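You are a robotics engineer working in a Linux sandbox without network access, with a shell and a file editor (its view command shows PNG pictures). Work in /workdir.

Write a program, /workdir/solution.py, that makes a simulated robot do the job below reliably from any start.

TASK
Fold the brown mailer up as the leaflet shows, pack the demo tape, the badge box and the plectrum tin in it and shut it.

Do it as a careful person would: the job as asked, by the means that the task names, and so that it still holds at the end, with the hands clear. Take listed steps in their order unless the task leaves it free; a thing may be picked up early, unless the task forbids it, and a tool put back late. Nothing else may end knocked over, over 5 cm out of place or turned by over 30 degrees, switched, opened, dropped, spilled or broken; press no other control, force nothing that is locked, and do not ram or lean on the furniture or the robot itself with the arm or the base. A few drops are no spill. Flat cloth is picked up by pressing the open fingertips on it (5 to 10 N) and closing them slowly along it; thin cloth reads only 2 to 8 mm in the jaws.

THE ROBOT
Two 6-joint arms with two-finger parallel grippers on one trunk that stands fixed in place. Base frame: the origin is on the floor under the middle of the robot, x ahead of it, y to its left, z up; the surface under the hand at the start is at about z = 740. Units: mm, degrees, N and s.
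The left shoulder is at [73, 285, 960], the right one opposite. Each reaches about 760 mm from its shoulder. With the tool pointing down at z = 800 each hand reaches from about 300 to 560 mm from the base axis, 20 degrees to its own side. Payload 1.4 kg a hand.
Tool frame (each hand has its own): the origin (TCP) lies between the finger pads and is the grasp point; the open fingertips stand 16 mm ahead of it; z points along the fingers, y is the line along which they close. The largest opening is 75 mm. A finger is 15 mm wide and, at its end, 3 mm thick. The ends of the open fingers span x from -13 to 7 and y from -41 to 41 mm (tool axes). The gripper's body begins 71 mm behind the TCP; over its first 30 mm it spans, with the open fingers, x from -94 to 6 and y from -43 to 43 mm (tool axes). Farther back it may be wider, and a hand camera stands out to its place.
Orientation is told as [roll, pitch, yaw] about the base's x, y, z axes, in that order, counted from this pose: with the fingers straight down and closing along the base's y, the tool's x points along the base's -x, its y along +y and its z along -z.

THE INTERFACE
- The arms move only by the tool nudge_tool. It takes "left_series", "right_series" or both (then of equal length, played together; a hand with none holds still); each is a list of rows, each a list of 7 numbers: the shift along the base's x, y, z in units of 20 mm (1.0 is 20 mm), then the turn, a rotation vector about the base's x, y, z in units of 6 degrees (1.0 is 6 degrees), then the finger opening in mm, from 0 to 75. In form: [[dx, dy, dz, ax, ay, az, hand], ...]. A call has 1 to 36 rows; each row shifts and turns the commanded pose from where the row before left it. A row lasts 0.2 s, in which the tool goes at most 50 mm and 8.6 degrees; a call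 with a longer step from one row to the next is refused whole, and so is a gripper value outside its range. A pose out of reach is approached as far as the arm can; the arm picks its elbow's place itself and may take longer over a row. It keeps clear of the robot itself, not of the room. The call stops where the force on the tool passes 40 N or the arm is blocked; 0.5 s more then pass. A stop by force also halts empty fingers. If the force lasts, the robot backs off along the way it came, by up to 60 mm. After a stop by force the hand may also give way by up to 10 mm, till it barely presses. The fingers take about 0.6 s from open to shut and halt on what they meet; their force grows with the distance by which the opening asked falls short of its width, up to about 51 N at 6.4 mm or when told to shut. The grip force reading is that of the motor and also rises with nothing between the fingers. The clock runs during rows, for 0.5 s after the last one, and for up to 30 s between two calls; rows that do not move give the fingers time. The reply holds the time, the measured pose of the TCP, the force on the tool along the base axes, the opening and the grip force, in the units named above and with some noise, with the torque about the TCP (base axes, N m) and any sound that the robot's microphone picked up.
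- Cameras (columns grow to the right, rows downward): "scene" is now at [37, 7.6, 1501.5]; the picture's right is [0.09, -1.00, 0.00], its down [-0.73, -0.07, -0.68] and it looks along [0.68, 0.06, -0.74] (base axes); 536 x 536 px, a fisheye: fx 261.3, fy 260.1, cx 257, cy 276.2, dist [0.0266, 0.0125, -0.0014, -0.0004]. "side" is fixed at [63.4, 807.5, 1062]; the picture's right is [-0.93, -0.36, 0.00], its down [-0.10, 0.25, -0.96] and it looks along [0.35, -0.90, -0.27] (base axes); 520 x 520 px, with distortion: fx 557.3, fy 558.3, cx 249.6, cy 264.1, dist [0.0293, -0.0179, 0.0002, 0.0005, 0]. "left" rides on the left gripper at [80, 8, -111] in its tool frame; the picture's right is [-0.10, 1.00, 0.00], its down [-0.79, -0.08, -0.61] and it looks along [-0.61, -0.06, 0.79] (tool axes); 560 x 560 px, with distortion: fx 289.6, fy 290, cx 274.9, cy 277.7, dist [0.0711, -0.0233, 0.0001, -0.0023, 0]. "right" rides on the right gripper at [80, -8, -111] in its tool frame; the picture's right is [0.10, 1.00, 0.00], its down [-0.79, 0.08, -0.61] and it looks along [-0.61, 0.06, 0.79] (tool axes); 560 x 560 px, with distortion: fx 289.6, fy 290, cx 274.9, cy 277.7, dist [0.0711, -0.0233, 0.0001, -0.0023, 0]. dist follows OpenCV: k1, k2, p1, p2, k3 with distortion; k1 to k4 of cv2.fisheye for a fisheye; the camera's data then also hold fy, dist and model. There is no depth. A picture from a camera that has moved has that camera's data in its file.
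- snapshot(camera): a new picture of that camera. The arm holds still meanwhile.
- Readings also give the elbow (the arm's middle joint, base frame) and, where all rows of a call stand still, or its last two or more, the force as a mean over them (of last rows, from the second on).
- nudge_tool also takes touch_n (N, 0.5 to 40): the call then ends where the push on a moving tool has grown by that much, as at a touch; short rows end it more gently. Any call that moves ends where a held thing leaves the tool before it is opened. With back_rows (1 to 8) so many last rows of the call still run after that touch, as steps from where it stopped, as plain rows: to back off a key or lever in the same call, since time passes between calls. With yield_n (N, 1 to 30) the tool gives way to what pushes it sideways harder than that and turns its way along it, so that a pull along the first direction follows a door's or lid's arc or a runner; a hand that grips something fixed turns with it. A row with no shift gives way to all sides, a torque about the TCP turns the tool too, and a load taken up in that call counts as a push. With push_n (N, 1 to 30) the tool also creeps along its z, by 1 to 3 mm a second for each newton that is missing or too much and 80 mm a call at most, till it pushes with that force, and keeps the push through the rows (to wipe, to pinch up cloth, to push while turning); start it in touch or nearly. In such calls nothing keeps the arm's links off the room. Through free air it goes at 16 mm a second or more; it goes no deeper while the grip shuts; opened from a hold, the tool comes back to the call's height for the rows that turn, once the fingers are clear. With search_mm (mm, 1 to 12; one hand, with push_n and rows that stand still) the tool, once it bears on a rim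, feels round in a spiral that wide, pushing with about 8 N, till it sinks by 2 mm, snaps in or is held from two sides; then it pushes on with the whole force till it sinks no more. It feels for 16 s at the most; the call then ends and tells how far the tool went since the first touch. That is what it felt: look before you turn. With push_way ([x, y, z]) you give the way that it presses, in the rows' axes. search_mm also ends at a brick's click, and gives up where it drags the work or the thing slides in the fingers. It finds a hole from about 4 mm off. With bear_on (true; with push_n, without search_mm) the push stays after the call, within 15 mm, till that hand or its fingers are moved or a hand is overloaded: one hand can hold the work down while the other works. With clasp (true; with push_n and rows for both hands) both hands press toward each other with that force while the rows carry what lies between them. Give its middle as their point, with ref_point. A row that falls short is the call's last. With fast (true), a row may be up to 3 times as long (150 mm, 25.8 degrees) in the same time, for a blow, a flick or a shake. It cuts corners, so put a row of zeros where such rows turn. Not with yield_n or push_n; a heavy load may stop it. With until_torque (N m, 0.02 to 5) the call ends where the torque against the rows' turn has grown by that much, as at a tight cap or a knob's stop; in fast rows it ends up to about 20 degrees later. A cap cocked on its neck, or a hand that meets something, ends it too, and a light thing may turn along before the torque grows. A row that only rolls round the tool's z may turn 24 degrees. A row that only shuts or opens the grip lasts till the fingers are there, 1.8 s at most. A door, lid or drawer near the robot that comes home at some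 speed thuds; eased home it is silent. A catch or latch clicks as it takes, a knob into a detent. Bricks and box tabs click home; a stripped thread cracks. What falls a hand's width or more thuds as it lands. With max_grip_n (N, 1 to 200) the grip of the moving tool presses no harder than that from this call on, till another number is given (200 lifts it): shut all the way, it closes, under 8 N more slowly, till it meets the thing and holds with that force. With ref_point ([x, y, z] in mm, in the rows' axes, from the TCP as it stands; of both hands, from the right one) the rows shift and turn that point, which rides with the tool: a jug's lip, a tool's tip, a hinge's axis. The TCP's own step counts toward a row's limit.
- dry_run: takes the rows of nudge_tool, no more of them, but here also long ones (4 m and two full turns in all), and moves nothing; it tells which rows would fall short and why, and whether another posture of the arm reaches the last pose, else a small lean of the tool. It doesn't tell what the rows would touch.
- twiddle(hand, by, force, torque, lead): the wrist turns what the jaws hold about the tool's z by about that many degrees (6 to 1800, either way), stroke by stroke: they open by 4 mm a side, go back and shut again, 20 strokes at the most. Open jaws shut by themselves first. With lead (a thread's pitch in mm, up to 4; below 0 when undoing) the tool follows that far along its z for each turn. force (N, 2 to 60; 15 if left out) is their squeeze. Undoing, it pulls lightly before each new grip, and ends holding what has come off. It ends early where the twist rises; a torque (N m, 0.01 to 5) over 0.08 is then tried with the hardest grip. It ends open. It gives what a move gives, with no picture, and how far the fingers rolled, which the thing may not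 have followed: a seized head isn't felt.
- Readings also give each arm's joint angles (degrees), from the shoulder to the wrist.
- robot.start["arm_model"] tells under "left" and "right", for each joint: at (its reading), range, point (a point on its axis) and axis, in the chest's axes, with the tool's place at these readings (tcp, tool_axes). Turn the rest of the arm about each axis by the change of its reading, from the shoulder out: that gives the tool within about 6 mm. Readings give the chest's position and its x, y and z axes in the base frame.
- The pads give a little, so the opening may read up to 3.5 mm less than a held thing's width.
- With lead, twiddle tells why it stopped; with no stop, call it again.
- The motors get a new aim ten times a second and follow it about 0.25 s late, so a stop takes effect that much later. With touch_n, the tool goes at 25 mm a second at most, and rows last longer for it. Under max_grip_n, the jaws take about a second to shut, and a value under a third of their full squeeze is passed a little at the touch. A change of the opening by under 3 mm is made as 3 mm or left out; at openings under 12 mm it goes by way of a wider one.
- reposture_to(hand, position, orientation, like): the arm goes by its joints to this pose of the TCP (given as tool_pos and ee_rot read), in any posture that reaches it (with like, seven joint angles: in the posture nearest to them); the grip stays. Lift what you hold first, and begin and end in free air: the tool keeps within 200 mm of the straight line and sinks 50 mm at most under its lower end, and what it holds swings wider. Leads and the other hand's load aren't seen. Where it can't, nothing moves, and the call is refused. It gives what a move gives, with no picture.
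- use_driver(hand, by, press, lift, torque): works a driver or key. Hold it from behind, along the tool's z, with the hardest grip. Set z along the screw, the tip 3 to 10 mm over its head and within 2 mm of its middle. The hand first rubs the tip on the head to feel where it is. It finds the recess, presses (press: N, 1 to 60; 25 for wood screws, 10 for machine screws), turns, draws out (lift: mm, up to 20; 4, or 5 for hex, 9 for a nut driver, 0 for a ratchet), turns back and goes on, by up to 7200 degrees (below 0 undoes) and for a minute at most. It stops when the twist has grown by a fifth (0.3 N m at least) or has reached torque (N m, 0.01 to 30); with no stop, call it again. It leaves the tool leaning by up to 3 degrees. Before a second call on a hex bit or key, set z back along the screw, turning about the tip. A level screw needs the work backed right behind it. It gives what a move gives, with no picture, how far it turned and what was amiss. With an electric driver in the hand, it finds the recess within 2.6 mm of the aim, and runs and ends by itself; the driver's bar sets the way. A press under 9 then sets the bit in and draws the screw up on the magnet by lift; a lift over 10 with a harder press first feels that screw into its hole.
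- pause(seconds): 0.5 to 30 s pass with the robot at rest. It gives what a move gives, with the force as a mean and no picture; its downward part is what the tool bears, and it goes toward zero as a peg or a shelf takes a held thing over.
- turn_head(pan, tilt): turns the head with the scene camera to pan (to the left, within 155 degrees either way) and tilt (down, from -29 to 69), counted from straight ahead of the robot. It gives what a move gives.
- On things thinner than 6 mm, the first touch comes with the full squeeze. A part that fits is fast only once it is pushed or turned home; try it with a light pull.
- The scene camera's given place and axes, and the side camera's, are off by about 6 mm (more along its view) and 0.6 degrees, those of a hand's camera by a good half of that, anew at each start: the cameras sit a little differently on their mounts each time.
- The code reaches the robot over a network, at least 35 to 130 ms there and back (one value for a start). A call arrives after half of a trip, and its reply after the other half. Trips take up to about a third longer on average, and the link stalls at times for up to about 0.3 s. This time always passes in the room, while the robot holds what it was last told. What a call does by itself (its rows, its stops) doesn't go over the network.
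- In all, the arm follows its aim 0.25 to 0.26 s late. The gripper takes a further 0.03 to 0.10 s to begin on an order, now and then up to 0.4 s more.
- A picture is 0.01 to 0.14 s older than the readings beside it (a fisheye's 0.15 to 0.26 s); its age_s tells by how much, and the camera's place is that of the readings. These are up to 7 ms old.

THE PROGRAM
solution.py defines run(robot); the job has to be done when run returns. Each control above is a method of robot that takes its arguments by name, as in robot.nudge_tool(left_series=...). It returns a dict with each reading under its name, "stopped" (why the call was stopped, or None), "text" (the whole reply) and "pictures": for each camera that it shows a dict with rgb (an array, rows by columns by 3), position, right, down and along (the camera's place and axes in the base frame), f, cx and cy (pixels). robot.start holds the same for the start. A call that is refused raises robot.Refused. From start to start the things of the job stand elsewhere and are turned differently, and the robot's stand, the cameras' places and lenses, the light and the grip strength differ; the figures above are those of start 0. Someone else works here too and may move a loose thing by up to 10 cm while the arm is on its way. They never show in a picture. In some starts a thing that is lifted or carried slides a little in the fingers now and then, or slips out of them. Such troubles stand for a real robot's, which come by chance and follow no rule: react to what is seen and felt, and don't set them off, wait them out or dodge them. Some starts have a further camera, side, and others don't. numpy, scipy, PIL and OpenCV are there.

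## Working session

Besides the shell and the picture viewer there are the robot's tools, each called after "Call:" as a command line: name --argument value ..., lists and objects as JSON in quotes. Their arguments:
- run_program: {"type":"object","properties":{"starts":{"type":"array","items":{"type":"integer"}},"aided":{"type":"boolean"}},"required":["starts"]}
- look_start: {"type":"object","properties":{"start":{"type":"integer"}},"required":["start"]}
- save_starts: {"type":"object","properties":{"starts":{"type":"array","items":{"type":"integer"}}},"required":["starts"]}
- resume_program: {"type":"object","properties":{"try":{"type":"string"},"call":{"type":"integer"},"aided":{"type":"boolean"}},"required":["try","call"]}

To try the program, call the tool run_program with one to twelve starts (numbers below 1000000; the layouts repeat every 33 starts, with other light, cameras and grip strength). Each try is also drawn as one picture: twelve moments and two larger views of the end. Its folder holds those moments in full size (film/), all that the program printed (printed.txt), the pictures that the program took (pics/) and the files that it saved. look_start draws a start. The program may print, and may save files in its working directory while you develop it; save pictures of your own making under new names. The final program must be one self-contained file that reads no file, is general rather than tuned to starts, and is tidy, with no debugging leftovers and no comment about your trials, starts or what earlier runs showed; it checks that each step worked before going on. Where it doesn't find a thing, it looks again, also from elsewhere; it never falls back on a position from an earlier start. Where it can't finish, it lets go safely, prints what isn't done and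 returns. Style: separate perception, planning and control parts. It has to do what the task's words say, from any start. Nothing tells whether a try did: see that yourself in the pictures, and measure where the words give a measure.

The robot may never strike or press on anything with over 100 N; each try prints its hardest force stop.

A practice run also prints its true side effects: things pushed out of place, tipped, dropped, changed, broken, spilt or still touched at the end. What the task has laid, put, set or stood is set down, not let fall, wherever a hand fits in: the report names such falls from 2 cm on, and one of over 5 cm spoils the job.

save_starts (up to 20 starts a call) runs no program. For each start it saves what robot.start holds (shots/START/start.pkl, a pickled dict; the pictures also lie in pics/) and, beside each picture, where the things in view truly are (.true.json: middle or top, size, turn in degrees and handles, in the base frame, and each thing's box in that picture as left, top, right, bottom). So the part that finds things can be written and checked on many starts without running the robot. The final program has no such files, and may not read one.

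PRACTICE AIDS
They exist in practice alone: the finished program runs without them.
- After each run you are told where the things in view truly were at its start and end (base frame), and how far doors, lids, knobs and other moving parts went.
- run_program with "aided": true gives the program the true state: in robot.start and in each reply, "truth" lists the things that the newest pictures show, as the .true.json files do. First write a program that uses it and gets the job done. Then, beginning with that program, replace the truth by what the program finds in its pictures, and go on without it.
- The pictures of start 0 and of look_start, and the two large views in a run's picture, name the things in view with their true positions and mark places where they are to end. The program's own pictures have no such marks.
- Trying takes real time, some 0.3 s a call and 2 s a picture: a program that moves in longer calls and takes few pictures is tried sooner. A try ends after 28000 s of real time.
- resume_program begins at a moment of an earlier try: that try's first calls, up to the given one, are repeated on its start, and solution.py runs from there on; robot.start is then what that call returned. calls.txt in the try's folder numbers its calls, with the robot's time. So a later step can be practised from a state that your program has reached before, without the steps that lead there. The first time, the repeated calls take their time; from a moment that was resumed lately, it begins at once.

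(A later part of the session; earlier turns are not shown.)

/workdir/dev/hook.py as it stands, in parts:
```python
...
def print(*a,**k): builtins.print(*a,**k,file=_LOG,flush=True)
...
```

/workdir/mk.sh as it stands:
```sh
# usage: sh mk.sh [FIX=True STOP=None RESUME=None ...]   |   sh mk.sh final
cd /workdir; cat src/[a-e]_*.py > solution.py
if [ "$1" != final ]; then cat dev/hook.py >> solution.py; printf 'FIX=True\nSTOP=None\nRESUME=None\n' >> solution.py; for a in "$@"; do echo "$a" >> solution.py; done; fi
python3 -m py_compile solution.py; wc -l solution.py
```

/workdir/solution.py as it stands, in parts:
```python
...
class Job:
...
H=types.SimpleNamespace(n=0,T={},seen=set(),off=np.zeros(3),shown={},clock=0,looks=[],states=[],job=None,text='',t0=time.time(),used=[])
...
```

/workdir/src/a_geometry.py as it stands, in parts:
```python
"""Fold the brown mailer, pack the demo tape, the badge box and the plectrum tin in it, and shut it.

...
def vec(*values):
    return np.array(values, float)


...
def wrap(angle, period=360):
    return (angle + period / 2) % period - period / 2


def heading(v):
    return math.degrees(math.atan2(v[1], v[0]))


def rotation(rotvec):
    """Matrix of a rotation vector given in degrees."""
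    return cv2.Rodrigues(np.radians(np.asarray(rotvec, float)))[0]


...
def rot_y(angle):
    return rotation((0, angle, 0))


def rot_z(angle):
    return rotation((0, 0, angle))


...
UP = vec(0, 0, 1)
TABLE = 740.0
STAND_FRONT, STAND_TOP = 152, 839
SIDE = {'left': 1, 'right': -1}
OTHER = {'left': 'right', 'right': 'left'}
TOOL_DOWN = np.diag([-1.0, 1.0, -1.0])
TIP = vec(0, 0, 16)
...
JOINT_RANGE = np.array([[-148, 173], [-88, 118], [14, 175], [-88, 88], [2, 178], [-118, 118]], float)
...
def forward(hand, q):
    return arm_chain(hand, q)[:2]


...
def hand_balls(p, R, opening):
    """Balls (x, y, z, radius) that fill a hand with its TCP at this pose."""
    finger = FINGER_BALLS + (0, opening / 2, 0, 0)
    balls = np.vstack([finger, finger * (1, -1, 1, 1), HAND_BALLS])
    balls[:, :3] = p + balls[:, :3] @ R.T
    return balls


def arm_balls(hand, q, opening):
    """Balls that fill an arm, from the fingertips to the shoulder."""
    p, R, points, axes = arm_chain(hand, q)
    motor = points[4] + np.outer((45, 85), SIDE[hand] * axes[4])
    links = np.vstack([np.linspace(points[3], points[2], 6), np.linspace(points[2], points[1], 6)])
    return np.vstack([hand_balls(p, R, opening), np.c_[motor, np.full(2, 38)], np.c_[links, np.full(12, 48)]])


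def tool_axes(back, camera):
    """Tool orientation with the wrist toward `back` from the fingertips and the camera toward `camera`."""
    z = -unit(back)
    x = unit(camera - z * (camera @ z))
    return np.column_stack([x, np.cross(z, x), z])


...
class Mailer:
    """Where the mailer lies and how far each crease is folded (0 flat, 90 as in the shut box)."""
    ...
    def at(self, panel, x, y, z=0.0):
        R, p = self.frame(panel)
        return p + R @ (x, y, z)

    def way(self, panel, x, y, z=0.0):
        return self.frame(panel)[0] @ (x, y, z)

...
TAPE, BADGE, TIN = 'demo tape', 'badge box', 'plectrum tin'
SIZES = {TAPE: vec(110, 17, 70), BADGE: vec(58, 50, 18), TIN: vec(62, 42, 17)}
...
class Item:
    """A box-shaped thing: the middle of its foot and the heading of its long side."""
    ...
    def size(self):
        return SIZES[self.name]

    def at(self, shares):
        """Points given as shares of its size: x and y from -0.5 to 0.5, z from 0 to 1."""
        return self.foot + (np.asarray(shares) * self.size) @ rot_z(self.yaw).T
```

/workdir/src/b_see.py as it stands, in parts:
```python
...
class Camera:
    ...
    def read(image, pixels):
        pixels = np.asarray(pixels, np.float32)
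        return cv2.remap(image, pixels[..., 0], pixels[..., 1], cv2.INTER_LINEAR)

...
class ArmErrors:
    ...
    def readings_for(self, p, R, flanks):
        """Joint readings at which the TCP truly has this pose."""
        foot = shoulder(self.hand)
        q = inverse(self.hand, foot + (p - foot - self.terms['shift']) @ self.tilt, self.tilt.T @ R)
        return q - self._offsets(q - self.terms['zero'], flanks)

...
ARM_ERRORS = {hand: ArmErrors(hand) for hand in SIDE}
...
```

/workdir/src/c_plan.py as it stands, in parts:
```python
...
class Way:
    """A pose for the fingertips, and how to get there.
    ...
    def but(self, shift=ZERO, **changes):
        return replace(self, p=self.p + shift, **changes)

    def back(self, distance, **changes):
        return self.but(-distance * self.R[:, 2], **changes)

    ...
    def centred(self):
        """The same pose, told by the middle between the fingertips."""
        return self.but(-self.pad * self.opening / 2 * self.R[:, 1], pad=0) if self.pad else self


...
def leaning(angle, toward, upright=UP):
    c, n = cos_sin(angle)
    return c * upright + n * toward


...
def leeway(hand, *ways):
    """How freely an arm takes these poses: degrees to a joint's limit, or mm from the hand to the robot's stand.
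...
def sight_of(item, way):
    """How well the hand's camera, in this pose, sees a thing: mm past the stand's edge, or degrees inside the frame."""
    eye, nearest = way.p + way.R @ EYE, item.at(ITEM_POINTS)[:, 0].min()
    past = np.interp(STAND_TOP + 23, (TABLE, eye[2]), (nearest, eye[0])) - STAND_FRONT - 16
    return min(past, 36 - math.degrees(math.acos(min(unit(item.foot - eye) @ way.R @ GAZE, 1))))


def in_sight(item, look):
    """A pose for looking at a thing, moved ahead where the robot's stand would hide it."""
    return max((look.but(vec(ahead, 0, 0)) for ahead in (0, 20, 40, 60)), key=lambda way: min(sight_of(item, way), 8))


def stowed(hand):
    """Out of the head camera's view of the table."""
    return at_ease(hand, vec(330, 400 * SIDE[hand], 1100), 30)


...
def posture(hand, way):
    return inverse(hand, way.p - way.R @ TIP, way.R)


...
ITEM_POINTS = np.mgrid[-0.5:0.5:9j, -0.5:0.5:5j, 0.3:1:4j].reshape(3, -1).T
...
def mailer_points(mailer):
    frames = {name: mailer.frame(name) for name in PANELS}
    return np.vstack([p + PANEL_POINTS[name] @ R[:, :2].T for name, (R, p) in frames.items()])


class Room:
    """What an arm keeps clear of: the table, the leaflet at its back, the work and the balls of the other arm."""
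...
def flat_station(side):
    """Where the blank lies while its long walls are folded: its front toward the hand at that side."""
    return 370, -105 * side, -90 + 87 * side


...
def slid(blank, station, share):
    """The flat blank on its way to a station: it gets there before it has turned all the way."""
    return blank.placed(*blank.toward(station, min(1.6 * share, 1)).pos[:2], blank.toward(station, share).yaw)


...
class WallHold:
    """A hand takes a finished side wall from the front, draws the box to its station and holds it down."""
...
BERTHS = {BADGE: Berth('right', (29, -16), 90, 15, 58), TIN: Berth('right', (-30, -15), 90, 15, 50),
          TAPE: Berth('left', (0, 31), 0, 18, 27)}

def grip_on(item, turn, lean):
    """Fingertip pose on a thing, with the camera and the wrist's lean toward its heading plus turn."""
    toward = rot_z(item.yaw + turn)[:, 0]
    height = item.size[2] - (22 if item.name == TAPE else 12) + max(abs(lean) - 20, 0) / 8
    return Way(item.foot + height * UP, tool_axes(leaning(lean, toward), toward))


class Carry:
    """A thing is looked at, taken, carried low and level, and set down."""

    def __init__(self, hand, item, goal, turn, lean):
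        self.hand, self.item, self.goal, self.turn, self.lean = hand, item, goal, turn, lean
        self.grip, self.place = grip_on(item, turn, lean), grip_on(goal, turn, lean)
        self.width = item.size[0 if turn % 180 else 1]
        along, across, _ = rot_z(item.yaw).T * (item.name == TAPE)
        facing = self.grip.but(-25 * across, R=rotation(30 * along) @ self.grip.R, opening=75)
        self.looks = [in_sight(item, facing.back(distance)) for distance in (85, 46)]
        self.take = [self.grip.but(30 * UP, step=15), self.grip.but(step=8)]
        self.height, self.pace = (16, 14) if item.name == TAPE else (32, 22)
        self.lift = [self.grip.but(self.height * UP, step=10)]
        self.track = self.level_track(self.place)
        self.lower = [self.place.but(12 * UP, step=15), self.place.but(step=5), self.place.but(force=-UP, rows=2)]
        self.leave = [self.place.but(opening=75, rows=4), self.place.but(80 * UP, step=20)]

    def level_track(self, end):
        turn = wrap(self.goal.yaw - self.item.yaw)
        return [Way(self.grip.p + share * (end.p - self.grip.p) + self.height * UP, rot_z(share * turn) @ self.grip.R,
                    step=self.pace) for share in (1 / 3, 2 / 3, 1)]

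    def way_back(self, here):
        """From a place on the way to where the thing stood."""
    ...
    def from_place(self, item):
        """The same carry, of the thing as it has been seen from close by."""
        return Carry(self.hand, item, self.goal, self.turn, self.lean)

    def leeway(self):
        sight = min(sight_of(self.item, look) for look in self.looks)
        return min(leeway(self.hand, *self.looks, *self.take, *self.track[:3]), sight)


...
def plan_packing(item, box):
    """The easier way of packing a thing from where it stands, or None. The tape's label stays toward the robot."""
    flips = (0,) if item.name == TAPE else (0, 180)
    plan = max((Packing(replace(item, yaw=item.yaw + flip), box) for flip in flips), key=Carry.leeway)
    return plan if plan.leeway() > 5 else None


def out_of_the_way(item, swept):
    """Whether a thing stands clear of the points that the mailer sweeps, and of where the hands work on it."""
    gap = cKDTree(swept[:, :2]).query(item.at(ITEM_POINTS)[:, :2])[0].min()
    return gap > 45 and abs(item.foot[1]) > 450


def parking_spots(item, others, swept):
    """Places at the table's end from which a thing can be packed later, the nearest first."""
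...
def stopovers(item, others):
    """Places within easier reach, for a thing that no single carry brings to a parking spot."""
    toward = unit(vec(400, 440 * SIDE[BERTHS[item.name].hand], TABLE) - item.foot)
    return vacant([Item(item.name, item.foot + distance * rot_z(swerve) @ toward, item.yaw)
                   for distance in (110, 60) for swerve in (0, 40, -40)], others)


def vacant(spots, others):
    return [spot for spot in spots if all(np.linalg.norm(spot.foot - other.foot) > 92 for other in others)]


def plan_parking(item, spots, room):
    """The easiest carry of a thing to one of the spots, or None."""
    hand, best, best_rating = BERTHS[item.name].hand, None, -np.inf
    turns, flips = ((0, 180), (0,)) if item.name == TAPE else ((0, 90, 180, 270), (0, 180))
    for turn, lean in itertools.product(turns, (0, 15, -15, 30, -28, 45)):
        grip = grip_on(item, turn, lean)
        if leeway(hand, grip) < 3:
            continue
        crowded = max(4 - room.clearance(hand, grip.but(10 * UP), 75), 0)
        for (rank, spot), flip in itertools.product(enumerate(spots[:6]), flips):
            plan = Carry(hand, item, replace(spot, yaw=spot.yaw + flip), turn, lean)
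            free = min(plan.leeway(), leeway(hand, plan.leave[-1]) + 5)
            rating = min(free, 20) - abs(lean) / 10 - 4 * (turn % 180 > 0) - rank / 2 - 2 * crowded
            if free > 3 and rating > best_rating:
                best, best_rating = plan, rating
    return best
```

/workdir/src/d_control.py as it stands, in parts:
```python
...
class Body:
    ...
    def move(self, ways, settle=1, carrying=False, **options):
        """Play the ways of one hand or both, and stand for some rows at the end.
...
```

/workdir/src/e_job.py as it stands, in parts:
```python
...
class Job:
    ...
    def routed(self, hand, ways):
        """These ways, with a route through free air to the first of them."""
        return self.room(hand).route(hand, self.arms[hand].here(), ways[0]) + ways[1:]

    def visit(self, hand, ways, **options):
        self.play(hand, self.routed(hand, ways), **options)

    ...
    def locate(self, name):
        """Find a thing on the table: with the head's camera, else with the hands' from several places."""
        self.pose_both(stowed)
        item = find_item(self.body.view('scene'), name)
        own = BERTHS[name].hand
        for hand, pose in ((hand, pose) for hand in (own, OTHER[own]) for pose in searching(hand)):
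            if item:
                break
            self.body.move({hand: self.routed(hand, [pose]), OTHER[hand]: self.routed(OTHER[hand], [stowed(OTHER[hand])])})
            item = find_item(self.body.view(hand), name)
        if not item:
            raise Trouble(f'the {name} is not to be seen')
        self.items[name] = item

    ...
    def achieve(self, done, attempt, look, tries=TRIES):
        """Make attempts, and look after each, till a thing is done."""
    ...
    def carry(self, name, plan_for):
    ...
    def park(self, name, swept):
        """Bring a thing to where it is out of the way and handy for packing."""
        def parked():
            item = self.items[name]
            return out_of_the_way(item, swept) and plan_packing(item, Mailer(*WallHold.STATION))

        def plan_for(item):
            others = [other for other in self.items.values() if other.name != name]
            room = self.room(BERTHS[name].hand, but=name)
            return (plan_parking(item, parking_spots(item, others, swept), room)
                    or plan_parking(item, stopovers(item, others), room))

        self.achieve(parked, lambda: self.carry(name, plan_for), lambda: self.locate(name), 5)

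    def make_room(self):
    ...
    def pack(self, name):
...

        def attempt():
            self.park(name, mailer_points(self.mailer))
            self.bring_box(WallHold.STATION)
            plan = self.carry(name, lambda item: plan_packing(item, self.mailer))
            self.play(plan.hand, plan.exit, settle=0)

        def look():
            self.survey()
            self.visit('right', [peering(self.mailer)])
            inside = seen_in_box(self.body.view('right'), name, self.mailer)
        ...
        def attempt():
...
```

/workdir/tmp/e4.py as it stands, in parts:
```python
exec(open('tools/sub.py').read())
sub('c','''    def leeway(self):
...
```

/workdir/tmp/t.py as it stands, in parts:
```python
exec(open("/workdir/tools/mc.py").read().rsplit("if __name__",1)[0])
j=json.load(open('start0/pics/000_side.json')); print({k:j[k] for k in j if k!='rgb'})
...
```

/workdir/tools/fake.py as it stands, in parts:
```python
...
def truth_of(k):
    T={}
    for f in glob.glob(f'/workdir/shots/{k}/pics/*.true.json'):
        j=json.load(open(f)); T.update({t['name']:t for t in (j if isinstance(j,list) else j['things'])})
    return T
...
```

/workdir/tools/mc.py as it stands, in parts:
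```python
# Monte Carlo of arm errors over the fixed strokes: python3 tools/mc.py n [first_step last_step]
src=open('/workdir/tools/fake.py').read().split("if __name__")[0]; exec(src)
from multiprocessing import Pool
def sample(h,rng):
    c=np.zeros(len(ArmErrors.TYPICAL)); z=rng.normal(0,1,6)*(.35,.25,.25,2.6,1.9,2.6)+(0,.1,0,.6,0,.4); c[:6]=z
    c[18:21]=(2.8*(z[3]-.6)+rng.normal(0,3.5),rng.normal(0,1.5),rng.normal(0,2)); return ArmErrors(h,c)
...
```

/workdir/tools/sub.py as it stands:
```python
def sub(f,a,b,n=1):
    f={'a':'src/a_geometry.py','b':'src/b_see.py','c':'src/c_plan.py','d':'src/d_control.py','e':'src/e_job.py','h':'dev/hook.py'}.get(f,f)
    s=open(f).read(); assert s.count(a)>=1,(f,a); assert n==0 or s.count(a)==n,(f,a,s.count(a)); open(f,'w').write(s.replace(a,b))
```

```bash
cd /workdir && cat > tmp/t11.py <<'EOF'
exec(open("/workdir/tools/mc.py").read().rsplit("if __name__",1)[0])
def one(i):
    rng=np.random.default_rng(i); k=i%33; T=truth_of(k); t=T['brown mailer']; m=Mailer(*t['centre'][:2],t['yaw'])
    for h in SIDE: ARM_ERRORS[h]=sample(h,rng)
    side=1 if abs(wrap(m.yaw))<=90 else -1
    swept=np.vstack([mailer_points(slid(m,flat_station(side),s)) for s in np.linspace(0,1,9)])
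    items={n:Item(n,vec(*T[n]['centre'][:2],TABLE),T[n]['yaw']) for n in SIZES}; out=[]
    for n in SIZES:
        others=[o for o in items.values() if o.name!=n]; hand=BERTHS[n].hand
        for _ in range(50):
            it=replace(items[n],foot=items[n].foot+rng.uniform(50,100)*rot_z(rng.uniform(0,360))[:,0],yaw=items[n].yaw+rng.uniform(-10,10))
            if 165<it.foot[0]<680 and vacant([it],others) and cKDTree(mailer_points(m)[:,:2]).query(it.at(ITEM_POINTS)[:,:2])[0].min()>8: break
        room=Room([m],others,arm_balls(OTHER[hand],posture(OTHER[hand],stowed(OTHER[hand])),75))
        if out_of_the_way(it,swept) and plan_packing(it,Mailer(*WallHold.STATION)): r='ok'
        else: r='ok' if plan_parking(it,parking_spots(it,others,swept),room) else 'stop' if plan_parking(it,stopovers(it,others),room) else 'NONE'
        out.append((r,n,k,np.round(it.foot[:2]).tolist(),round(it.yaw)))
    return out
with Pool() as P: R=sum(P.map(one,range(int(sys.argv[1]))),[])
print(collections.Counter(r[0] for r in R))
for r in sorted(R):
    if r[0]!='ok': print(*r)
EOF
time python3 tmp/t11.py 264; grep -h "not where it was\|keeps moving" runs/09*/log.txt | cut -c1-120 | head; grep -h -i "moved\|someone" runs/097_start26/*.txt | head -5
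```

```text
Counter({'ok': 770, 'NONE': 17, 'stop': 5})
NONE badge box 4 [174.0, -431.0] 150
NONE badge box 8 [177.0, -260.0] 64
NONE demo tape 7 [257.0, 375.0] -93
NONE demo tape 7 [273.0, 385.0] -101
NONE demo tape 15 [594.0, 351.0] -92
NONE demo tape 15 [620.0, 341.0] -93
NONE demo tape 26 [260.0, 428.0] -98
NONE demo tape 26 [272.0, 391.0] -86
NONE demo tape 26 [272.0, 475.0] -83
NONE demo tape 28 [282.0, 295.0] -100
NONE demo tape 29 [219.0, 374.0] -88
NONE demo tape 29 [242.0, 281.0] -84
NONE demo tape 29 [254.0, 299.0] -81
NONE demo tape 29 [265.0, 424.0] -85
NONE demo tape 32 [205.0, 184.0] -55
NONE plectrum tin 23 [179.0, -193.0] -144
NONE plectrum tin 23 [181.0, -245.0] -135
stop badge box 32 [175.0, -410.0] 183
stop badge box 32 [195.0, -541.0] 166
stop badge box 32 [202.0, -550.0] 181
stop badge box 32 [203.0, -523.0] 167
stop badge box 32 [216.0, -547.0] 182
Starting over: the demo tape is not where it was.
Starting over: the demo tape is not where it was.
Starting over: the badge box is not where it was.
real	3m27.632s
user	6m48.818s
sys	0m0.263s
```

```bash
cd /workdir && cat > tmp/t.py <<'EOF'
exec(open("/workdir/tools/mc.py").read().rsplit("if __name__",1)[0])
def parts(hand,w):
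    p,R=w.centred().p-w.R@TIP,w.R
    q=ARM_ERRORS[hand].readings_for(p,R,0)
    j=min((q - JOINT_RANGE[:, 0]).min(), (JOINT_RANGE[:, 1] - q).min())
    x,_,z,r=hand_balls(*forward(hand,q),75).T
    return round(j),round((np.maximum(x-STAND_FRONT,z-STAND_TOP)-r).min())
for x,y,yaw in ((273,385,-101),(242,281,-84),(205,184,-55),(594,351,-92),(620,341,-93)):
  it=Item(TAPE,vec(x,y,TABLE),yaw); print(it)
  for turn in (0,180):
   for lean in (0,15,-15,30,-28,45):
    c=Carry('left',it,replace(it,foot=vec(400,400,TABLE)),turn,lean)
    if min(parts('left',c.grip))>-10: print('  ',turn,lean,'grip',parts('left',c.grip),'above',parts('left',c.take[0]),'looks',[(parts('left',l),round(sight_of(it,l))) for l in c.looks])
EOF
python3 tmp/t.py; grep -n "def find_item" -A75 src/b_see.py
```

```text
Item(name='demo tape', foot=array([273., 385., 740.]), yaw=-101)
   0 0 grip (39, 51) above (42, 51) looks [((26, 5), 15), ((21, -9), 18)]
   0 15 grip (30, 48) above (33, 48) looks [((13, 2), 12), ((7, -13), 15)]
   0 -15 grip (45, 53) above (38, 54) looks [((35, 6), 18), ((37, -3), 21)]
   0 30 grip (23, 45) above (27, 45) looks [((5, 3), 9), ((-1, -15), 11)]
   0 -28 grip (34, 55) above (28, 55) looks [((24, 0), 20), ((34, -4), 24)]
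   0 45 grip (20, 42) above (24, 42) looks [((-5, 1), 8), ((-3, -14), 9)]
   180 0 grip (5, 42) above (5, 42) looks [((-39, 5), 15), ((-27, -15), 18)]
   180 15 grip (-7, 45) above (-7, 45) looks [((-58, 9), 12), ((-50, -12), 15)]
   180 -15 grip (17, 39) above (17, 39) looks [((6, 3), 18), ((-2, -15), 21)]
   180 -28 grip (21, 37) above (23, 37) looks [((4, -2), 20), ((-4, -22), 24)]
Item(name='demo tape', foot=array([242., 281., 740.]), yaw=-84)
   0 0 grip (21, 15) above (25, 17) looks [((9, 5), 14), ((2, -14), 18)]
   0 15 grip (14, 16) above (14, 18) looks [((-38, 1), 13), ((-34, -23), 10)]
   0 -15 grip (22, 12) above (26, 13) looks [((12, 1), 9), ((4, -22), 13)]
   0 30 grip (-3, 18) above (-3, 19) looks [((-56, -5), 10), ((-58, -20), 12)]
   0 -28 grip (26, 11) above (28, 11) looks [((20, -2), 17), ((13, -26), 10)]
   180 0 grip (25, 18) above (29, 21) looks [((14, 11), 14), ((8, -2), 16)]
   180 15 grip (22, 16) above (26, 20) looks [((10, 11), 12), ((3, -4), 14)]
   180 -15 grip (31, 19) above (34, 20) looks [((25, 5), 16), ((18, -17), 9)]
   180 30 grip (22, 14) above (22, 18) looks [((-22, 3), 11), ((0, -5), 12)]
   180 -28 grip (38, 20) above (38, 20) looks [((33, -2), 10), ((30, -12), 12)]
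   180 45 grip (1, 12) above (2, 16) looks [((-54, 0), 9), ((-49, -24), 10)]
Item(name='demo tape', foot=array([205., 184., 740.]), yaw=-55)
   180 0 grip (32, -5) above (35, 3) looks [((34, 11), -30), ((43, 3), -25)]
   180 15 grip (19, -7) above (23, 2) looks [((31, 1), -45), ((26, -6), -38)]
   180 -15 grip (43, 3) above (35, 5) looks [((20, 14), -15), ((29, 13), -12)]
   180 -28 grip (30, 7) above (24, 8) looks [((6, 27), 0), ((15, 30), 2)]
Item(name='demo tape', foot=array([594., 351., 740.]), yaw=-92)
   0 0 grip (-1, 360) above (-1, 355) looks [((43, 236), 15), ((42, 255), 18)]
   0 15 grip (4, 369) above (-1, 363) looks [((34, 233), 12), ((35, 252), 15)]
   0 -15 grip (-1, 347) above (-3, 343) looks [((53, 249), 18), ((51, 267), 21)]
   0 30 grip (11, 368) above (-1, 367) looks [((24, 239), 10), ((27, 256), 12)]
   0 -28 grip (-3, 332) above (-7, 329) looks [((44, 266), 20), ((50, 283), 24)]
   0 45 grip (5, 368) above (-2, 364) looks [((12, 274), 9), ((17, 268), 9)]
   180 0 grip (8, 369) above (-1, 365) looks [((24, 233), 15), ((25, 252), 18)]
   180 15 grip (-1, 363) above (-4, 357) looks [((14, 235), 12), ((16, 253), 15)]
   180 -15 grip (11, 368) above (-1, 367) looks [((34, 241), 18), ((32, 260), 21)]
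   180 30 grip (-5, 350) above (-8, 344) looks [((1, 246), 10), ((5, 262), 12)]
   180 -28 grip (8, 367) above (-1, 365) looks [((42, 255), 20), ((39, 273), 24)]
Item(name='demo tape', foot=array([620., 341., 740.]), yaw=-93)
   0 0 grip (-1, 363) above (-1, 358) looks [((42, 263), 15), ((42, 282), 18)]
   0 15 grip (-1, 371) above (-1, 365) looks [((34, 258), 12), ((35, 277), 15)]
   0 -15 grip (-1, 350) above (-3, 346) looks [((52, 277), 18), ((49, 295), 21)]
   0 30 grip (-1, 373) above (-1, 368) looks [((24, 263), 10), ((27, 281), 12)]
   0 -28 grip (-3, 336) above (-6, 334) looks [((41, 295), 20), ((47, 312), 24)]
   0 45 grip (-1, 370) above (-1, 366) looks [((13, 297), 9), ((18, 292), 9)]
   180 0 grip (-1, 372) above (-1, 367) looks [((25, 258), 15), ((25, 278), 18)]
   180 15 grip (-1, 365) above (-3, 360) looks [((15, 261), 12), ((17, 279), 15)]
   180 -15 grip (-1, 373) above (-1, 369) looks [((33, 265), 18), ((32, 284), 21)]
   180 30 grip (-4, 352) above (-7, 348) looks [((3, 273), 10), ((6, 289), 12)]
   180 -28 grip (-1, 370) above (-1, 367) looks [((41, 278), 20), ((38, 296), 24)]
392:def find_item(camera, name, near=None, floor=TABLE):
393-    """A thing as it stands in a picture, or None. With near, only within 150 mm of that place."""
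394-    angles = np.linspace(0, 2 * np.pi, 36, endpoint=False)
395-    ways = np.array([np.cos(angles), np.sin(angles)])
396-    best, least = None, 0.7
397-    for blob in colour_blobs(camera, name):
398-        middle = camera.on_level(blob.mean(0), floor + SIZES[name][2] / 2)
399-        ahead = (middle - camera.pos) @ camera.R[:, 2] > 0
400-        if not (ahead and camera.shows(blob).all() and 100 < middle[0] < 760 and abs(middle[1]) < 680):
401-            continue
402-        if near is not None and np.linalg.norm((middle - near)[:2]) > 150:
403-            continue
404-        extent = (blob @ ways).max(0)
405-        scale = np.linalg.norm(middle - camera.pos) / camera.focal[0]
406-        part = coloured_part(name, scale)
407-        for yaw in range(0, 360 if name == TAPE else 180, 30):
408-            def guess(x):
409-                return Item(name, vec(middle[0] + x[0], middle[1] + x[1], floor), yaw + x[2])
410-
411-            def misfit(x):
412-                return ((camera.project(guess(x).at(part)) @ ways).max(0) - extent) * scale + x[3]
413-
414-            x = np.zeros(4)
415-            for robustness in (8, 1.5):
416-                x, _ = least_squares(misfit, x, vec(60, 60, 40, 0.3), robustness)
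417-            item, error = guess(x), (abs(misfit(x)).mean() + abs(x[3]) / 3) / (2 + scale)
418-            if error < least and (name != TAPE or (camera.pos - item.foot) @ rot_z(item.yaw)[:, 1] < 0):
419-                best, least = item, error
420-    return best
421-
422-
423-def seen_in_box(camera, name, box):
424-    """Whether a picture from above the box shows a good patch of a thing's colour inside it."""
425-    for blob in colour_blobs(camera, name):
426-        middle = camera.on_level(blob.mean(0), TABLE + 0.7 * SIZES[name][2])
427-        pixel = np.linalg.norm(middle - camera.pos) / camera.focal[0]
428-        area = cv2.contourArea(blob.astype(np.float32)) * pixel ** 2
429-        if area > 250 and (abs(box.local(middle)[:2]) < (84, 60)).all():
430-            return True
431-    return False
432-
433-
434-class ArmErrors:
435-    """How an arm and its camera truly stand, given its readings.
436-
437-    Each term has a typical value and a spread: the joints' zeros, their sag per N m, the play of their gears,
438-    the shift and the tilt of the arm's foot, and the shift and the turn of the camera on its mount.
439-    """
440-    TERMS = {'zero': (np.zeros(6), vec(0.4, 0.6, 0.5, 2.0, 1.5, 2.2)),
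441-             'sag': (vec(0, 0.05, 0.07, 0.47, 0.42, 0), vec(0.001, 0.02, 0.04, 0.15, 0.17, 0.001)),
442-             'play': (vec(0.15, 0.05, 0.02, 0.04, 0.05, 0.04), np.full(6, 0.015)),
443-             'shift': (vec(6, -1, -3), vec(7, 3, 3.5)),
444-             'tilt': (vec(0, -0.95, 0), vec(0.25, 0.3, 0.001)),
445-             'camera shift': (ZERO, np.full(3, 2.7)),
446-             'camera turn': (ZERO, np.full(3, 0.2))}
447-    TYPICAL, SPREAD = (np.concatenate(column) for column in zip(*TERMS.values()))
448-
449-    def __init__(self, hand, change=0.0):
450-        self.hand = hand
451-        cuts = np.cumsum([len(typical) for typical, _ in self.TERMS.values()])[:-1]
452-        self.terms = dict(zip(self.TERMS, np.split(self.TYPICAL + change, cuts)))
453-        self.tilt = rotation(self.terms['tilt'])
454-
455-    def _offsets(self, q, flanks):
456-        return self.terms['zero'] + self.terms['sag'] * weight_torques(self.hand, q) - self.terms['play'] * flanks
457-
458-    def true_pose(self, q, flanks):
459-        """Pose of the TCP at these readings; flanks tells which way each joint last moved."""
460-        p, R = forward(self.hand, q + self._offsets(q, flanks))
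461-        foot = shoulder(self.hand)
462-        return foot + self.terms['shift'] + self.tilt @ (p - foot), self.tilt @ R
463-
464-    def readings_for(self, p, R, flanks):
465-        """Joint readings at which the TCP truly has this pose."""
466-        foot = shoulder(self.hand)
467-        q = inverse(self.hand, foot + (p - foot - self.terms['shift']) @ self.tilt, self.tilt.T @ R)
```

```bash
cd /workdir && cat > tmp/e.py <<'EOF'
exec(open('tools/sub.py').read())
sub('c','''def in_sight(item, look):
    """A pose for looking at a thing, moved ahead where the robot's stand would hide it."""
    return max((look.but(vec(ahead, 0, 0)) for ahead in (0, 20, 40, 60)), key=lambda way: min(sight_of(item, way), 8))
''','''def in_sight(hand, item, look):
    """A pose for looking at a thing, moved ahead and up where the robot's stand is in the way."""
    def rating(way):
        return min(sight_of(item, way), leeway(hand, way))

    shifted = [look.but(vec(ahead, 0, up)) for ahead in (0, 20, 40, 60, 80) for up in (0, 20, 40)]
    return next((way for way in shifted if rating(way) > 8), None) or max(shifted, key=rating)
''')
sub('c','''class Carry:
    """A thing is looked at, taken, carried low and level, and set down."""

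    def __init__(self, hand, item, goal, turn, lean):
        self.hand, self.item, self.goal, self.turn, self.lean = hand, item, goal, turn, lean
        self.grip, self.place = grip_on(item, turn, lean), grip_on(goal, turn, lean)
''','''class Carry:
    """A thing is looked at, taken, carried low and level, and set down. A canted thing is righted on the way."""

    def __init__(self, hand, item, goal, turn, lean, cant=0):
        self.hand, self.item, self.goal, self.turn, self.lean, self.cant = hand, item, goal, turn, lean, cant
        self.grip, self.place = grip_on(item, turn, lean, cant), grip_on(goal, turn, lean)
''')
sub('c','''        facing = self.grip.but(-25 * across, R=rotation(30 * along) @ self.grip.R, opening=75)
        self.looks = [in_sight(item, facing.back(distance)) for distance in (85, 46)]
''','''        facing = self.grip.but(-25 * across, R=rotation((30 - cant) * along) @ self.grip.R, opening=75)
        self.looks = [in_sight(hand, item, facing.back(distance)) for distance in (85, 46)]
''')
sub('c','''def grip_on(item, turn, lean):
    """Fingertip pose on a thing, with the camera and the wrist's lean toward its heading plus turn."""
    toward = rot_z(item.yaw + turn)[:, 0]
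    height = item.size[2] - (22 if item.name == TAPE else 12) + max(abs(lean) - 20, 0) / 8
    return Way(item.foot + height * UP, tool_axes(leaning(lean, toward), toward))
''','''def grip_on(item, turn, lean, cant=0):
    """Fingertip pose on a thing, with the camera and the wrist's lean toward its heading plus turn.

    With cant the shut fingers tip the thing by that angle about its heading.
    """
    toward, tipped = rot_z(item.yaw + turn)[:, 0], rotation(cant * rot_z(item.yaw)[:, 0])
    height = item.size[2] - (22 if item.name == TAPE else 12) + max(abs(lean) - 20, 0) / 8
    return Way(item.foot + height * tipped @ UP, tipped @ tool_axes(leaning(lean, toward), toward))
''')
sub('c','''        turn = wrap(self.goal.yaw - self.item.yaw)
        return [Way(self.grip.p + share * (end.p - self.grip.p) + self.height * UP, rot_z(share * turn) @ self.grip.R,
                    step=self.pace) for share in (1 / 3, 2 / 3, 1)]
''','''        turn = wrap(self.goal.yaw - self.item.yaw)
        return [Way(self.grip.p + share * (end.p - self.grip.p) + self.height * UP,
                    rot_z(share * turn) @ grip_on(self.item, self.turn, self.lean, (1 - share) * self.cant).R,
                    step=self.pace) for share in (1 / 3, 2 / 3, 1)]
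''')
sub('c','''        return Carry(self.hand, item, self.goal, self.turn, self.lean)
''','''        return Carry(self.hand, item, self.goal, self.turn, self.lean, self.cant)
''')
sub('c','''    turns, flips = ((0, 180), (0,)) if item.name == TAPE else ((0, 90, 180, 270), (0, 180))
    for turn, lean in itertools.product(turns, (0, 15, -15, 30, -28, 45)):
        grip = grip_on(item, turn, lean)
        if leeway(hand, grip) < 3:
            continue
''','''    turns, flips, cants = ((0, 180), (0,), (0, 11, -11)) if item.name == TAPE else ((0, 90, 180, 270), (0, 180), (0,))
    for cant, turn, lean in itertools.product(cants, turns, (0, 15, -15, 30, -28, 45)):
        grip = grip_on(item, turn, lean, cant)
        if leeway(hand, grip) < 3 or cant and best and not best.cant:
            continue
''')
sub('c','''replace(spot, yaw=spot.yaw + flip), turn, lean)''','''replace(spot, yaw=spot.yaw + flip), turn, lean, cant)''')
sub('c','''def vacant(spots, others):''','''def drawing_out(item):
    """Shut fingers bear on a low thing that lies under the stand's edge, and draw it ahead."""
    tops = item.at(np.array([(x, y, 1) for x in (-0.25, 0.25) for y in (-0.25, 0.25)]))
    spot = Way(tops[tops[:, 0].argmax()], rot_y(20) @ TOOL_DOWN)
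    end = spot.but(vec(240 - item.foot[0], 0, 0))
    return [spot.but(vec(60, 0, 100), opening=0), spot.but(vec(25, 0, 14)), spot.but(8 * UP, step=8),
            spot.but(force=-5 * UP, rows=4), end.but(force=vec(3, 0, -5), step=8), end.but(rows=2), end.but(90 * UP)]


def vacant(spots, others):''')
sub('e','''        self.achieve(parked, lambda: self.carry(name, plan_for), lambda: self.locate(name), 5)
''','''        def attempt():
            item = self.items[name]
            if name != TAPE and item.foot[0] < 220 and not plan_for(item):
                self.visit(BERTHS[name].hand, drawing_out(item))
            else:
                self.carry(name, plan_for)

        self.achieve(parked, attempt, lambda: self.locate(name), 6)
''')
sub('e','''            self.body.move({hand: self.routed(hand, [pose]), OTHER[hand]: self.routed(OTHER[hand], [stowed(OTHER[hand])])})
''','''            self.body.move({h: self.routed(h, [pose if h == hand else stowed(h)]) for h in SIDE})
''')
EOF
python3 tmp/e.py; grep -n "class Item" -A22 src/a_geometry.py; time python3 tmp/t11.py 264
```

```text
287:class Item:
288-    """A box-shaped thing: the middle of its foot and the heading of its long side."""
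289-    name: str
290-    foot: np.ndarray
291-    yaw: float
292-
293-    @property
294-    def size(self):
295-        return SIZES[self.name]
296-
297-    def at(self, shares):
298-        """Points given as shares of its size: x and y from -0.5 to 0.5, z from 0 to 1."""
299-        return self.foot + (np.asarray(shares) * self.size) @ rot_z(self.yaw).T
Counter({'ok': 783, 'stop': 5, 'NONE': 4})
NONE badge box 4 [174.0, -431.0] 150
NONE badge box 8 [177.0, -260.0] 64
NONE plectrum tin 23 [179.0, -193.0] -144
NONE plectrum tin 23 [181.0, -245.0] -135
stop badge box 32 [175.0, -410.0] 183
stop badge box 32 [195.0, -541.0] 166
stop badge box 32 [202.0, -550.0] 181
stop badge box 32 [203.0, -523.0] 167
stop badge box 32 [216.0, -547.0] 182
real	8m23.076s
user	16m32.027s
sys	0m0.258s
```

```bash
cd /workdir && grep -c "drawing_out\|cant" src/*.py && cat dev/hook.py | head -120; awk 'length>120{print FILENAME": "FNR": "length}' src/*.py
```

```text
src/a_geometry.py:0
src/b_see.py:0
src/c_plan.py:19
src/d_control.py:0
src/e_job.py:1


# ---------------------------------------------------------------- development hook
import pickle,builtins,time,glob,inspect,traceback,types
np.set_printoptions(precision=1,suppress=True,linewidth=200)
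_LOG=open('log.txt','w')
def print(*a,**k): builtins.print(*a,**k,file=_LOG,flush=True)
NAMES={'front':'front wall','back':'back wall','lid':'lid','flap':'tuck flap'}
for s_,n_ in ((1,'right'),(-1,'left')):
    for k_,v_ in {'front ear':'front ear','back ear':'back ear','outer':'outer wall','top':'wall top','inner':'inner wall','wing':'lid wing'}.items(): NAMES[k_,s_]=n_+' '+v_
def short(k): return k if isinstance(k,str) else k[0].replace('front ','f').replace('back ','b')+'+-'[k[1]<0]
I=lambda v:'('+','.join('%.0f'%x for x in v)+')'
FINE=False
H=types.SimpleNamespace(n=0,T={},seen=set(),off=np.zeros(3),shown={},clock=0,looks=[],states=[],job=None,text='',t0=time.time(),used=[])
def truth():
    t=H.T['brown mailer']; m=Mailer(t['centre'][0]+H.off[0],t['centre'][1]+H.off[1],t['yaw']+H.off[2],{k:H.T[n]['now'] for k,n in NAMES.items() if n in H.T})
    if t['tilt']>15: m=m.bent({'base':-t['tilt']}); m=m.placed(*(2*m.pos-m.at('base',0,0))[:2],m.yaw)
    return m
def changes():
    if not H.T: return ''
    m=truth(); t=H.T['brown mailer']; a={short(k):round(v,1) if FINE and k in ('back','front') else round(v) for k,v in m.angles.items()}
    a['@']='%d,%d,%d'%(*t['centre'][:2],t['yaw'])+(' T%d'%t['tilt'] if t['tilt'] else '')
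    for n in SIZES:
        if n in H.T: u=H.T[n]; a[n[:3]]='%d,%d,%d,%d'%(*u['centre'],u['yaw'])+(',T%d'%u['tilt'] if u['tilt'] else '')
    old,H.shown=H.shown,a
    return ' '.join(f'{k}={v}' for k,v in a.items() if old.get(k,0)!=v)
def caller():
    fs=[f for f in inspect.stack(0) if isinstance(f.frame.f_locals.get('self'),Job) and f.function not in ('play','visit','bear_down','<lambda>','<dictcomp>')]
    if not fs: return ''
    src=SRC[fs[0].lineno-1]; k=re.findall(r'(?:stroke|plan|hold)\.(?!hand)(\w+)',src)
    return k[-1] if k else fs[0].function
try: SRC=open(__file__).read().split('\n')
except Exception: SRC=['']*5000
_call=Body.call
def call(self,control,**kw):
    r=_call(self,control,**kw); H.n+=1; H.clock=r.get('clock',H.clock)
    for t in r.get('truth',[]): H.T[t['name'].replace('brown mailer ','')]=t
    H.text+=' '.join(l[-100:] for l in r['text'].split('\n') if 'reach' in l or 'heard' in l)+(' <%s>'%r['stopped'][:110] if r['stopped'] else '')
    if 'left_force' in r: H.r=r
    return r
Body.call=call
_move=Body.move
def move(self,ways,*a,**kw):
    H.text=''
    try: _move(self,ways,*a,**kw)
    finally:
        c=caller(); ch=changes()
        big=any(np.linalg.norm(self.arms[h].finger(w[-1].pad)-w[-1].p)>4.5 for h,w in ways.items()) and H.job.body.head_pose
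        if c!='pose_both' and H.job.body.head_pose or ch or H.text or big:
            m=truth() if H.T else H.job.mailer or Mailer(0,0,0); out=[]
            for h,w in ways.items():
                arm=self.arms[h]; p=arm.finger(w[-1].pad); R=arm.errors.true_pose(arm.q,arm.aim.flanks)[1]
                out.append(f"{h[0]}{I(m.local(p))} F{I(H.r[h+'_force']@m.R)} e{I((p-w[-1].p)@m.R)} r{I(rotvec_of(R@w[-1].R.T)@m.R)} w{arm.width:.1f}")
            print(H.n,c,*(out if c!='pose_both' or big else []),ch,H.text)
Body.move=move
_view=Body.view
def view(self,name):
    cam=_view(self,name); cam.meta=dict(n=H.n,name=name,pos=cam.pos,R=cam.R,tint=cam.tint,balls=np.vstack([a.balls() for a in self.arms.values()])); return cam
Body.view=view
plain=lambda m:(*m.pos[:2],m.yaw,dict(m.angles))
def keep(**k):
    H.looks.append(k); pickle.dump(H.looks,open('looks.pkl','wb'))
_read=read_mailer
def read_mailer(guesses,cameras,ranges,*a,**kw):
    t0=time.process_time(); fit=_read(guesses,cameras,ranges,*a,**kw); f=fit.mailer; c=caller(); line=f'{H.n} {c.upper()} {fit.matched}/{fit.expected}={fit.share:.2f} {time.process_time()-t0:.1f}s'
    if not H.T:
        keep(kind=c,guesses=[plain(g) for g in guesses],ranges=ranges,cams=[k.meta for k in cameras],truth=None,got=plain(f))
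        print(line,I((*f.pos[:2],f.yaw)),*[f'{short(k)}={f.angles[k]:.0f}' for k in ranges]); return fit
    m=truth(); d=(f.pos-m.pos)[:2]; dy=wrap(f.yaw-m.yaw); da={k:f.angles[k]-m.angles[k] for k in PANELS}
    keep(kind=c,guesses=[plain(g) for g in guesses],ranges=ranges,cams=[k.meta for k in cameras],truth=plain(m),got=plain(f))
    bad=np.linalg.norm(d)>7 or abs(dy)>4 or fit.share<FAIR_FIT or any(abs(da[k])>14 for k in ranges if k[0] not in ('top','inner'))
    print(line,'d',I((*d,dy)),*[f'{short(k)}{v:+.0f}' for k,v in da.items() if k in ranges or abs(v)>6],'FIX'*bool(bad and FIX)+'BAD'*bool(bad and not FIX),changes())
    if bad and FIX: fit=Fit(m,fit.cameras,fit.information,100,100)
    return fit
_find=find_item
def find_item(cam,name,near=None,**kw):
    it=_find(cam,name,near,**kw); t=H.T.get(name); keep(kind='item',name=name,cams=[cam.meta],truth=t,off=H.off,near=near)
    if t:
        true=Item(name,vec(t['centre'][0]+H.off[0],t['centre'][1]+H.off[1],TABLE),t['yaw'])
        print(H.n,'ITEM',name,cam.meta['name'],'none' if it is None else I((*(it.foot-true.foot)[:2],wrap(it.yaw-true.yaw,360 if name==TAPE else 180))),changes())
        if it is None and FIX and near is not None and not t['tilt']: it=true; print('FIX')
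    else: print(H.n,'ITEM',name,cam.meta['name'],'none' if it is None else I((*it.foot[:2],it.yaw)))
    return it
_inbox=seen_in_box
def seen_in_box(cam,name,box):
    s=_inbox(cam,name,box); t=H.T.get(name); keep(kind='inbox',name=name,cams=[cam.meta],truth=t,off=H.off,box=plain(box))
    if t:
        m=truth(); l=m.local(vec(*t['centre'])+(*H.off[:2],0)); inside=bool((abs(l[:2])<(84,55)).all()); print(H.n,'INBOX',name,s,I(l),round(wrap(t['yaw']-m.yaw,180)),t['tilt'],'FIX'*(s!=inside and FIX))
        if FIX: s=inside
    else: print(H.n,'INBOX',name,s)
    return s
_cal=calibrate
def calibrate(blank,shots):
    e,b,c=_cal(blank,shots)
    if H.T: H.off=np.zeros(3); m=truth(); H.off=vec(*(b.pos-m.pos)[:2],0)
    print(H.n,'CAL',c,H.off,*[f"{h} {x.terms['zero']} {x.terms['shift']}" for h,x in e.items()]); return e,b,c
def freeze(job,i):
    arms={h:dict(change=np.concatenate(list(a.errors.terms.values()))-ArmErrors.TYPICAL,aim=dict(vars(a.aim)),rest={k:getattr(a,k) for k in ('mount','axes','pose','q','width','in_step')}) for h,a in job.arms.items()}
    H.states.append(dict(n=H.n,clock=H.clock,step=job.steps()[i][0],mailer=job.mailer and plain(job.mailer),items={n:(t.foot,t.yaw) for n,t in job.items.items()},side=job.side,locked=set(job.locked),head=job.body.head_pose,edge=job.body.table_edge,tints=dict(job.body.tints),arms=arms,T=dict(H.T),off=H.off))
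    pickle.dump(H.states,open('steps.pkl','wb'))
def thaw(robot):
    real=robot.start; job=Job(types.SimpleNamespace(start=pickle.load(open('/workdir/shots/0/start.pkl','rb')))); job.body.robot=robot
    f,S=min(((f,s) for f in sorted(glob.glob('/workdir/runs/'+RESUME+'*/steps.pkl')) for s in pickle.load(open(f,'rb'))),key=lambda k:abs(k[1]['clock']-real['clock'])+sum(np.linalg.norm(k[1]['arms'][h]['rest']['pose'][0]-real[h+'_tool_pos']) for h in SIDE))
    job.mailer=Mailer(*S['mailer']); job.items={n:Item(n,*t) for n,t in S['items'].items()}; job.side=S['side']; job.locked=S['locked']; job.body.head_pose=S['head']; job.body.table_edge=S.get('edge',0); job.body.tints=S['tints']
    for h,a in job.arms.items(): d=S['arms'][h]; ARM_ERRORS[h]=ArmErrors(h,d['change']); a.aim=Aim(**d['aim']); vars(a).update(d['rest'])
    H.n,H.T,H.off=S['n'],S['T'],S['off']; print('resumed',f,S['step']); return job,[n for n,_ in job.steps()].index(S['step'])
def run(robot):
    job,first=thaw(robot) if robot.start.get('clock',1)>0 else (Job(robot),0); H.job=job
    try:
        for i,(name,step) in enumerate(job.steps()):
            if i<first: continue
            freeze(job,i); print(f'== {H.n} {name} sim {H.clock:.0f} real {time.time()-H.t0:.0f}'+f' edge {job.body.table_edge}'*(i==1))
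            if name==STOP: break
            step()
        else: print('ALL DONE')
    except Trouble as e: print('GIVING UP',name,e)
    except Exception: print('CRASH',traceback.format_exc())
    job.stand_clear(); job.body.view('scene'); H.shown={}; print('END',changes(),f'sim {H.clock:.0f} real {time.time()-H.t0:.0f}')
src/d_control.py: 185: 122
```

```bash
cd /workdir && time python3 tools/fake.py 2 $(seq 0 32) 2>&1 | tr '\n' ';' | cut -c1-1500; time python3 tools/fake.py 99 26 7 2>&1 | tail
```

```text
start 0 58;start 1 76;start 2 35;start 3 78;start 4 83;start 5 78;start 6 77;start 7 82;start 8 80;start 9 83;start 10 83;start 11 58;start 12 84;start 13 58;start 14 81;start 15 79;start 16 55;start 17 83;start 18 80;start 19 80;start 20 77;start 21 78;start 22 78;start 23 80;start 24 81;start 25 78;start 26 80;start 27 59;start 28 81;start 29 82;start 30 76;start 31 81;start 32 82 ;   ('leeway right', 'pose_both', 'pose_both:49') 2;
start 26 777
start 7 781
real	2m22.695s
user	2m22.285s
sys	0m0.331s

real	0m26.804s
user	0m26.908s
sys	0m0.084s
```

```bash
cd /workdir && sed -n 183,187p src/d_control.py && cat > dev/tapetest.py <<'EOF'

_mr=Job.make_room
def mr(self):
    if 'DONE' not in vars(H) and self.items.get(TAPE) is not None and H.T[TAPE]['centre'][0]>400:
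        hand='left'
        for goal,cant in (((250,400,-90),0),):
            self.locate(TAPE); spot=Item(TAPE,vec(*goal[:2],TABLE),goal[2])
            self.carry(TAPE,lambda it: plan_parking(it,[spot],self.room(hand,but=TAPE)))
        self.locate(TAPE); print('TEST near')
        spot=Item(TAPE,vec(480,400,TABLE),-90)
        self.carry(TAPE,lambda it: plan_parking(it,[spot],self.room(hand,but=TAPE)))
        self.locate(TAPE); print('TEST cant')
        spot=Item(TAPE,vec(420,440,TABLE),-70)
        self.carry(TAPE,lambda it: Carry(hand,it,spot,0,0,11))
        self.locate(TAPE); print('TEST cant -')
        spot=Item(TAPE,vec(400,420,TABLE),-70)
        self.carry(TAPE,lambda it: Carry(hand,it,spot,0,0,-11))
    _mr(self)
Job.make_room=mr
EOF
sh mk.sh FIX=False "STOP='fold the front wall'" && cat dev/tapetest.py >> solution.py; python3 - <<'EOF'
exec(open("/workdir/tools/fake.py").read().split("if __name__")[0])
for k in range(33):
    T=truth_of(k); t=T.get(TAPE); m=T['brown mailer']
    if t and t['centre'][0]>400 and t['centre'][1]>380: print(k,t['centre'],t['yaw'],m['centre'],m['yaw'])
print(truth_of(26)[TAPE]['centre'])
EOF
```

```text
                with suppress(Trouble):
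                    angles = Rotation.from_matrix(R @ TOOL_DOWN.T).as_euler('xyz', degrees=True).tolist()
                    reply = self.call('reposture_to', hand=hand, position=p.tolist(), orientation=angles, like=arm.joints)
                    arm.in_step = not reply['stopped']

2463 solution.py
6 [488.0, 415.0, 775.0] -113.0 [420.0, 97.0, 741.0] -114.0
9 [420.0, 445.0, 775.0] -78.0 [491.0, 159.0, 741.0] 178.0
13 [469.0, 474.0, 775.0] -79.0 [408.0, 77.0, 741.0] 6.0
15 [538.0, 387.0, 775.0] -91.0 [402.0, 8.0, 741.0] -106.0
18 [420.0, 395.0, 775.0] -78.0 [469.0, 50.0, 741.0] -23.0
[333.0, 431.0, 775.0]
```

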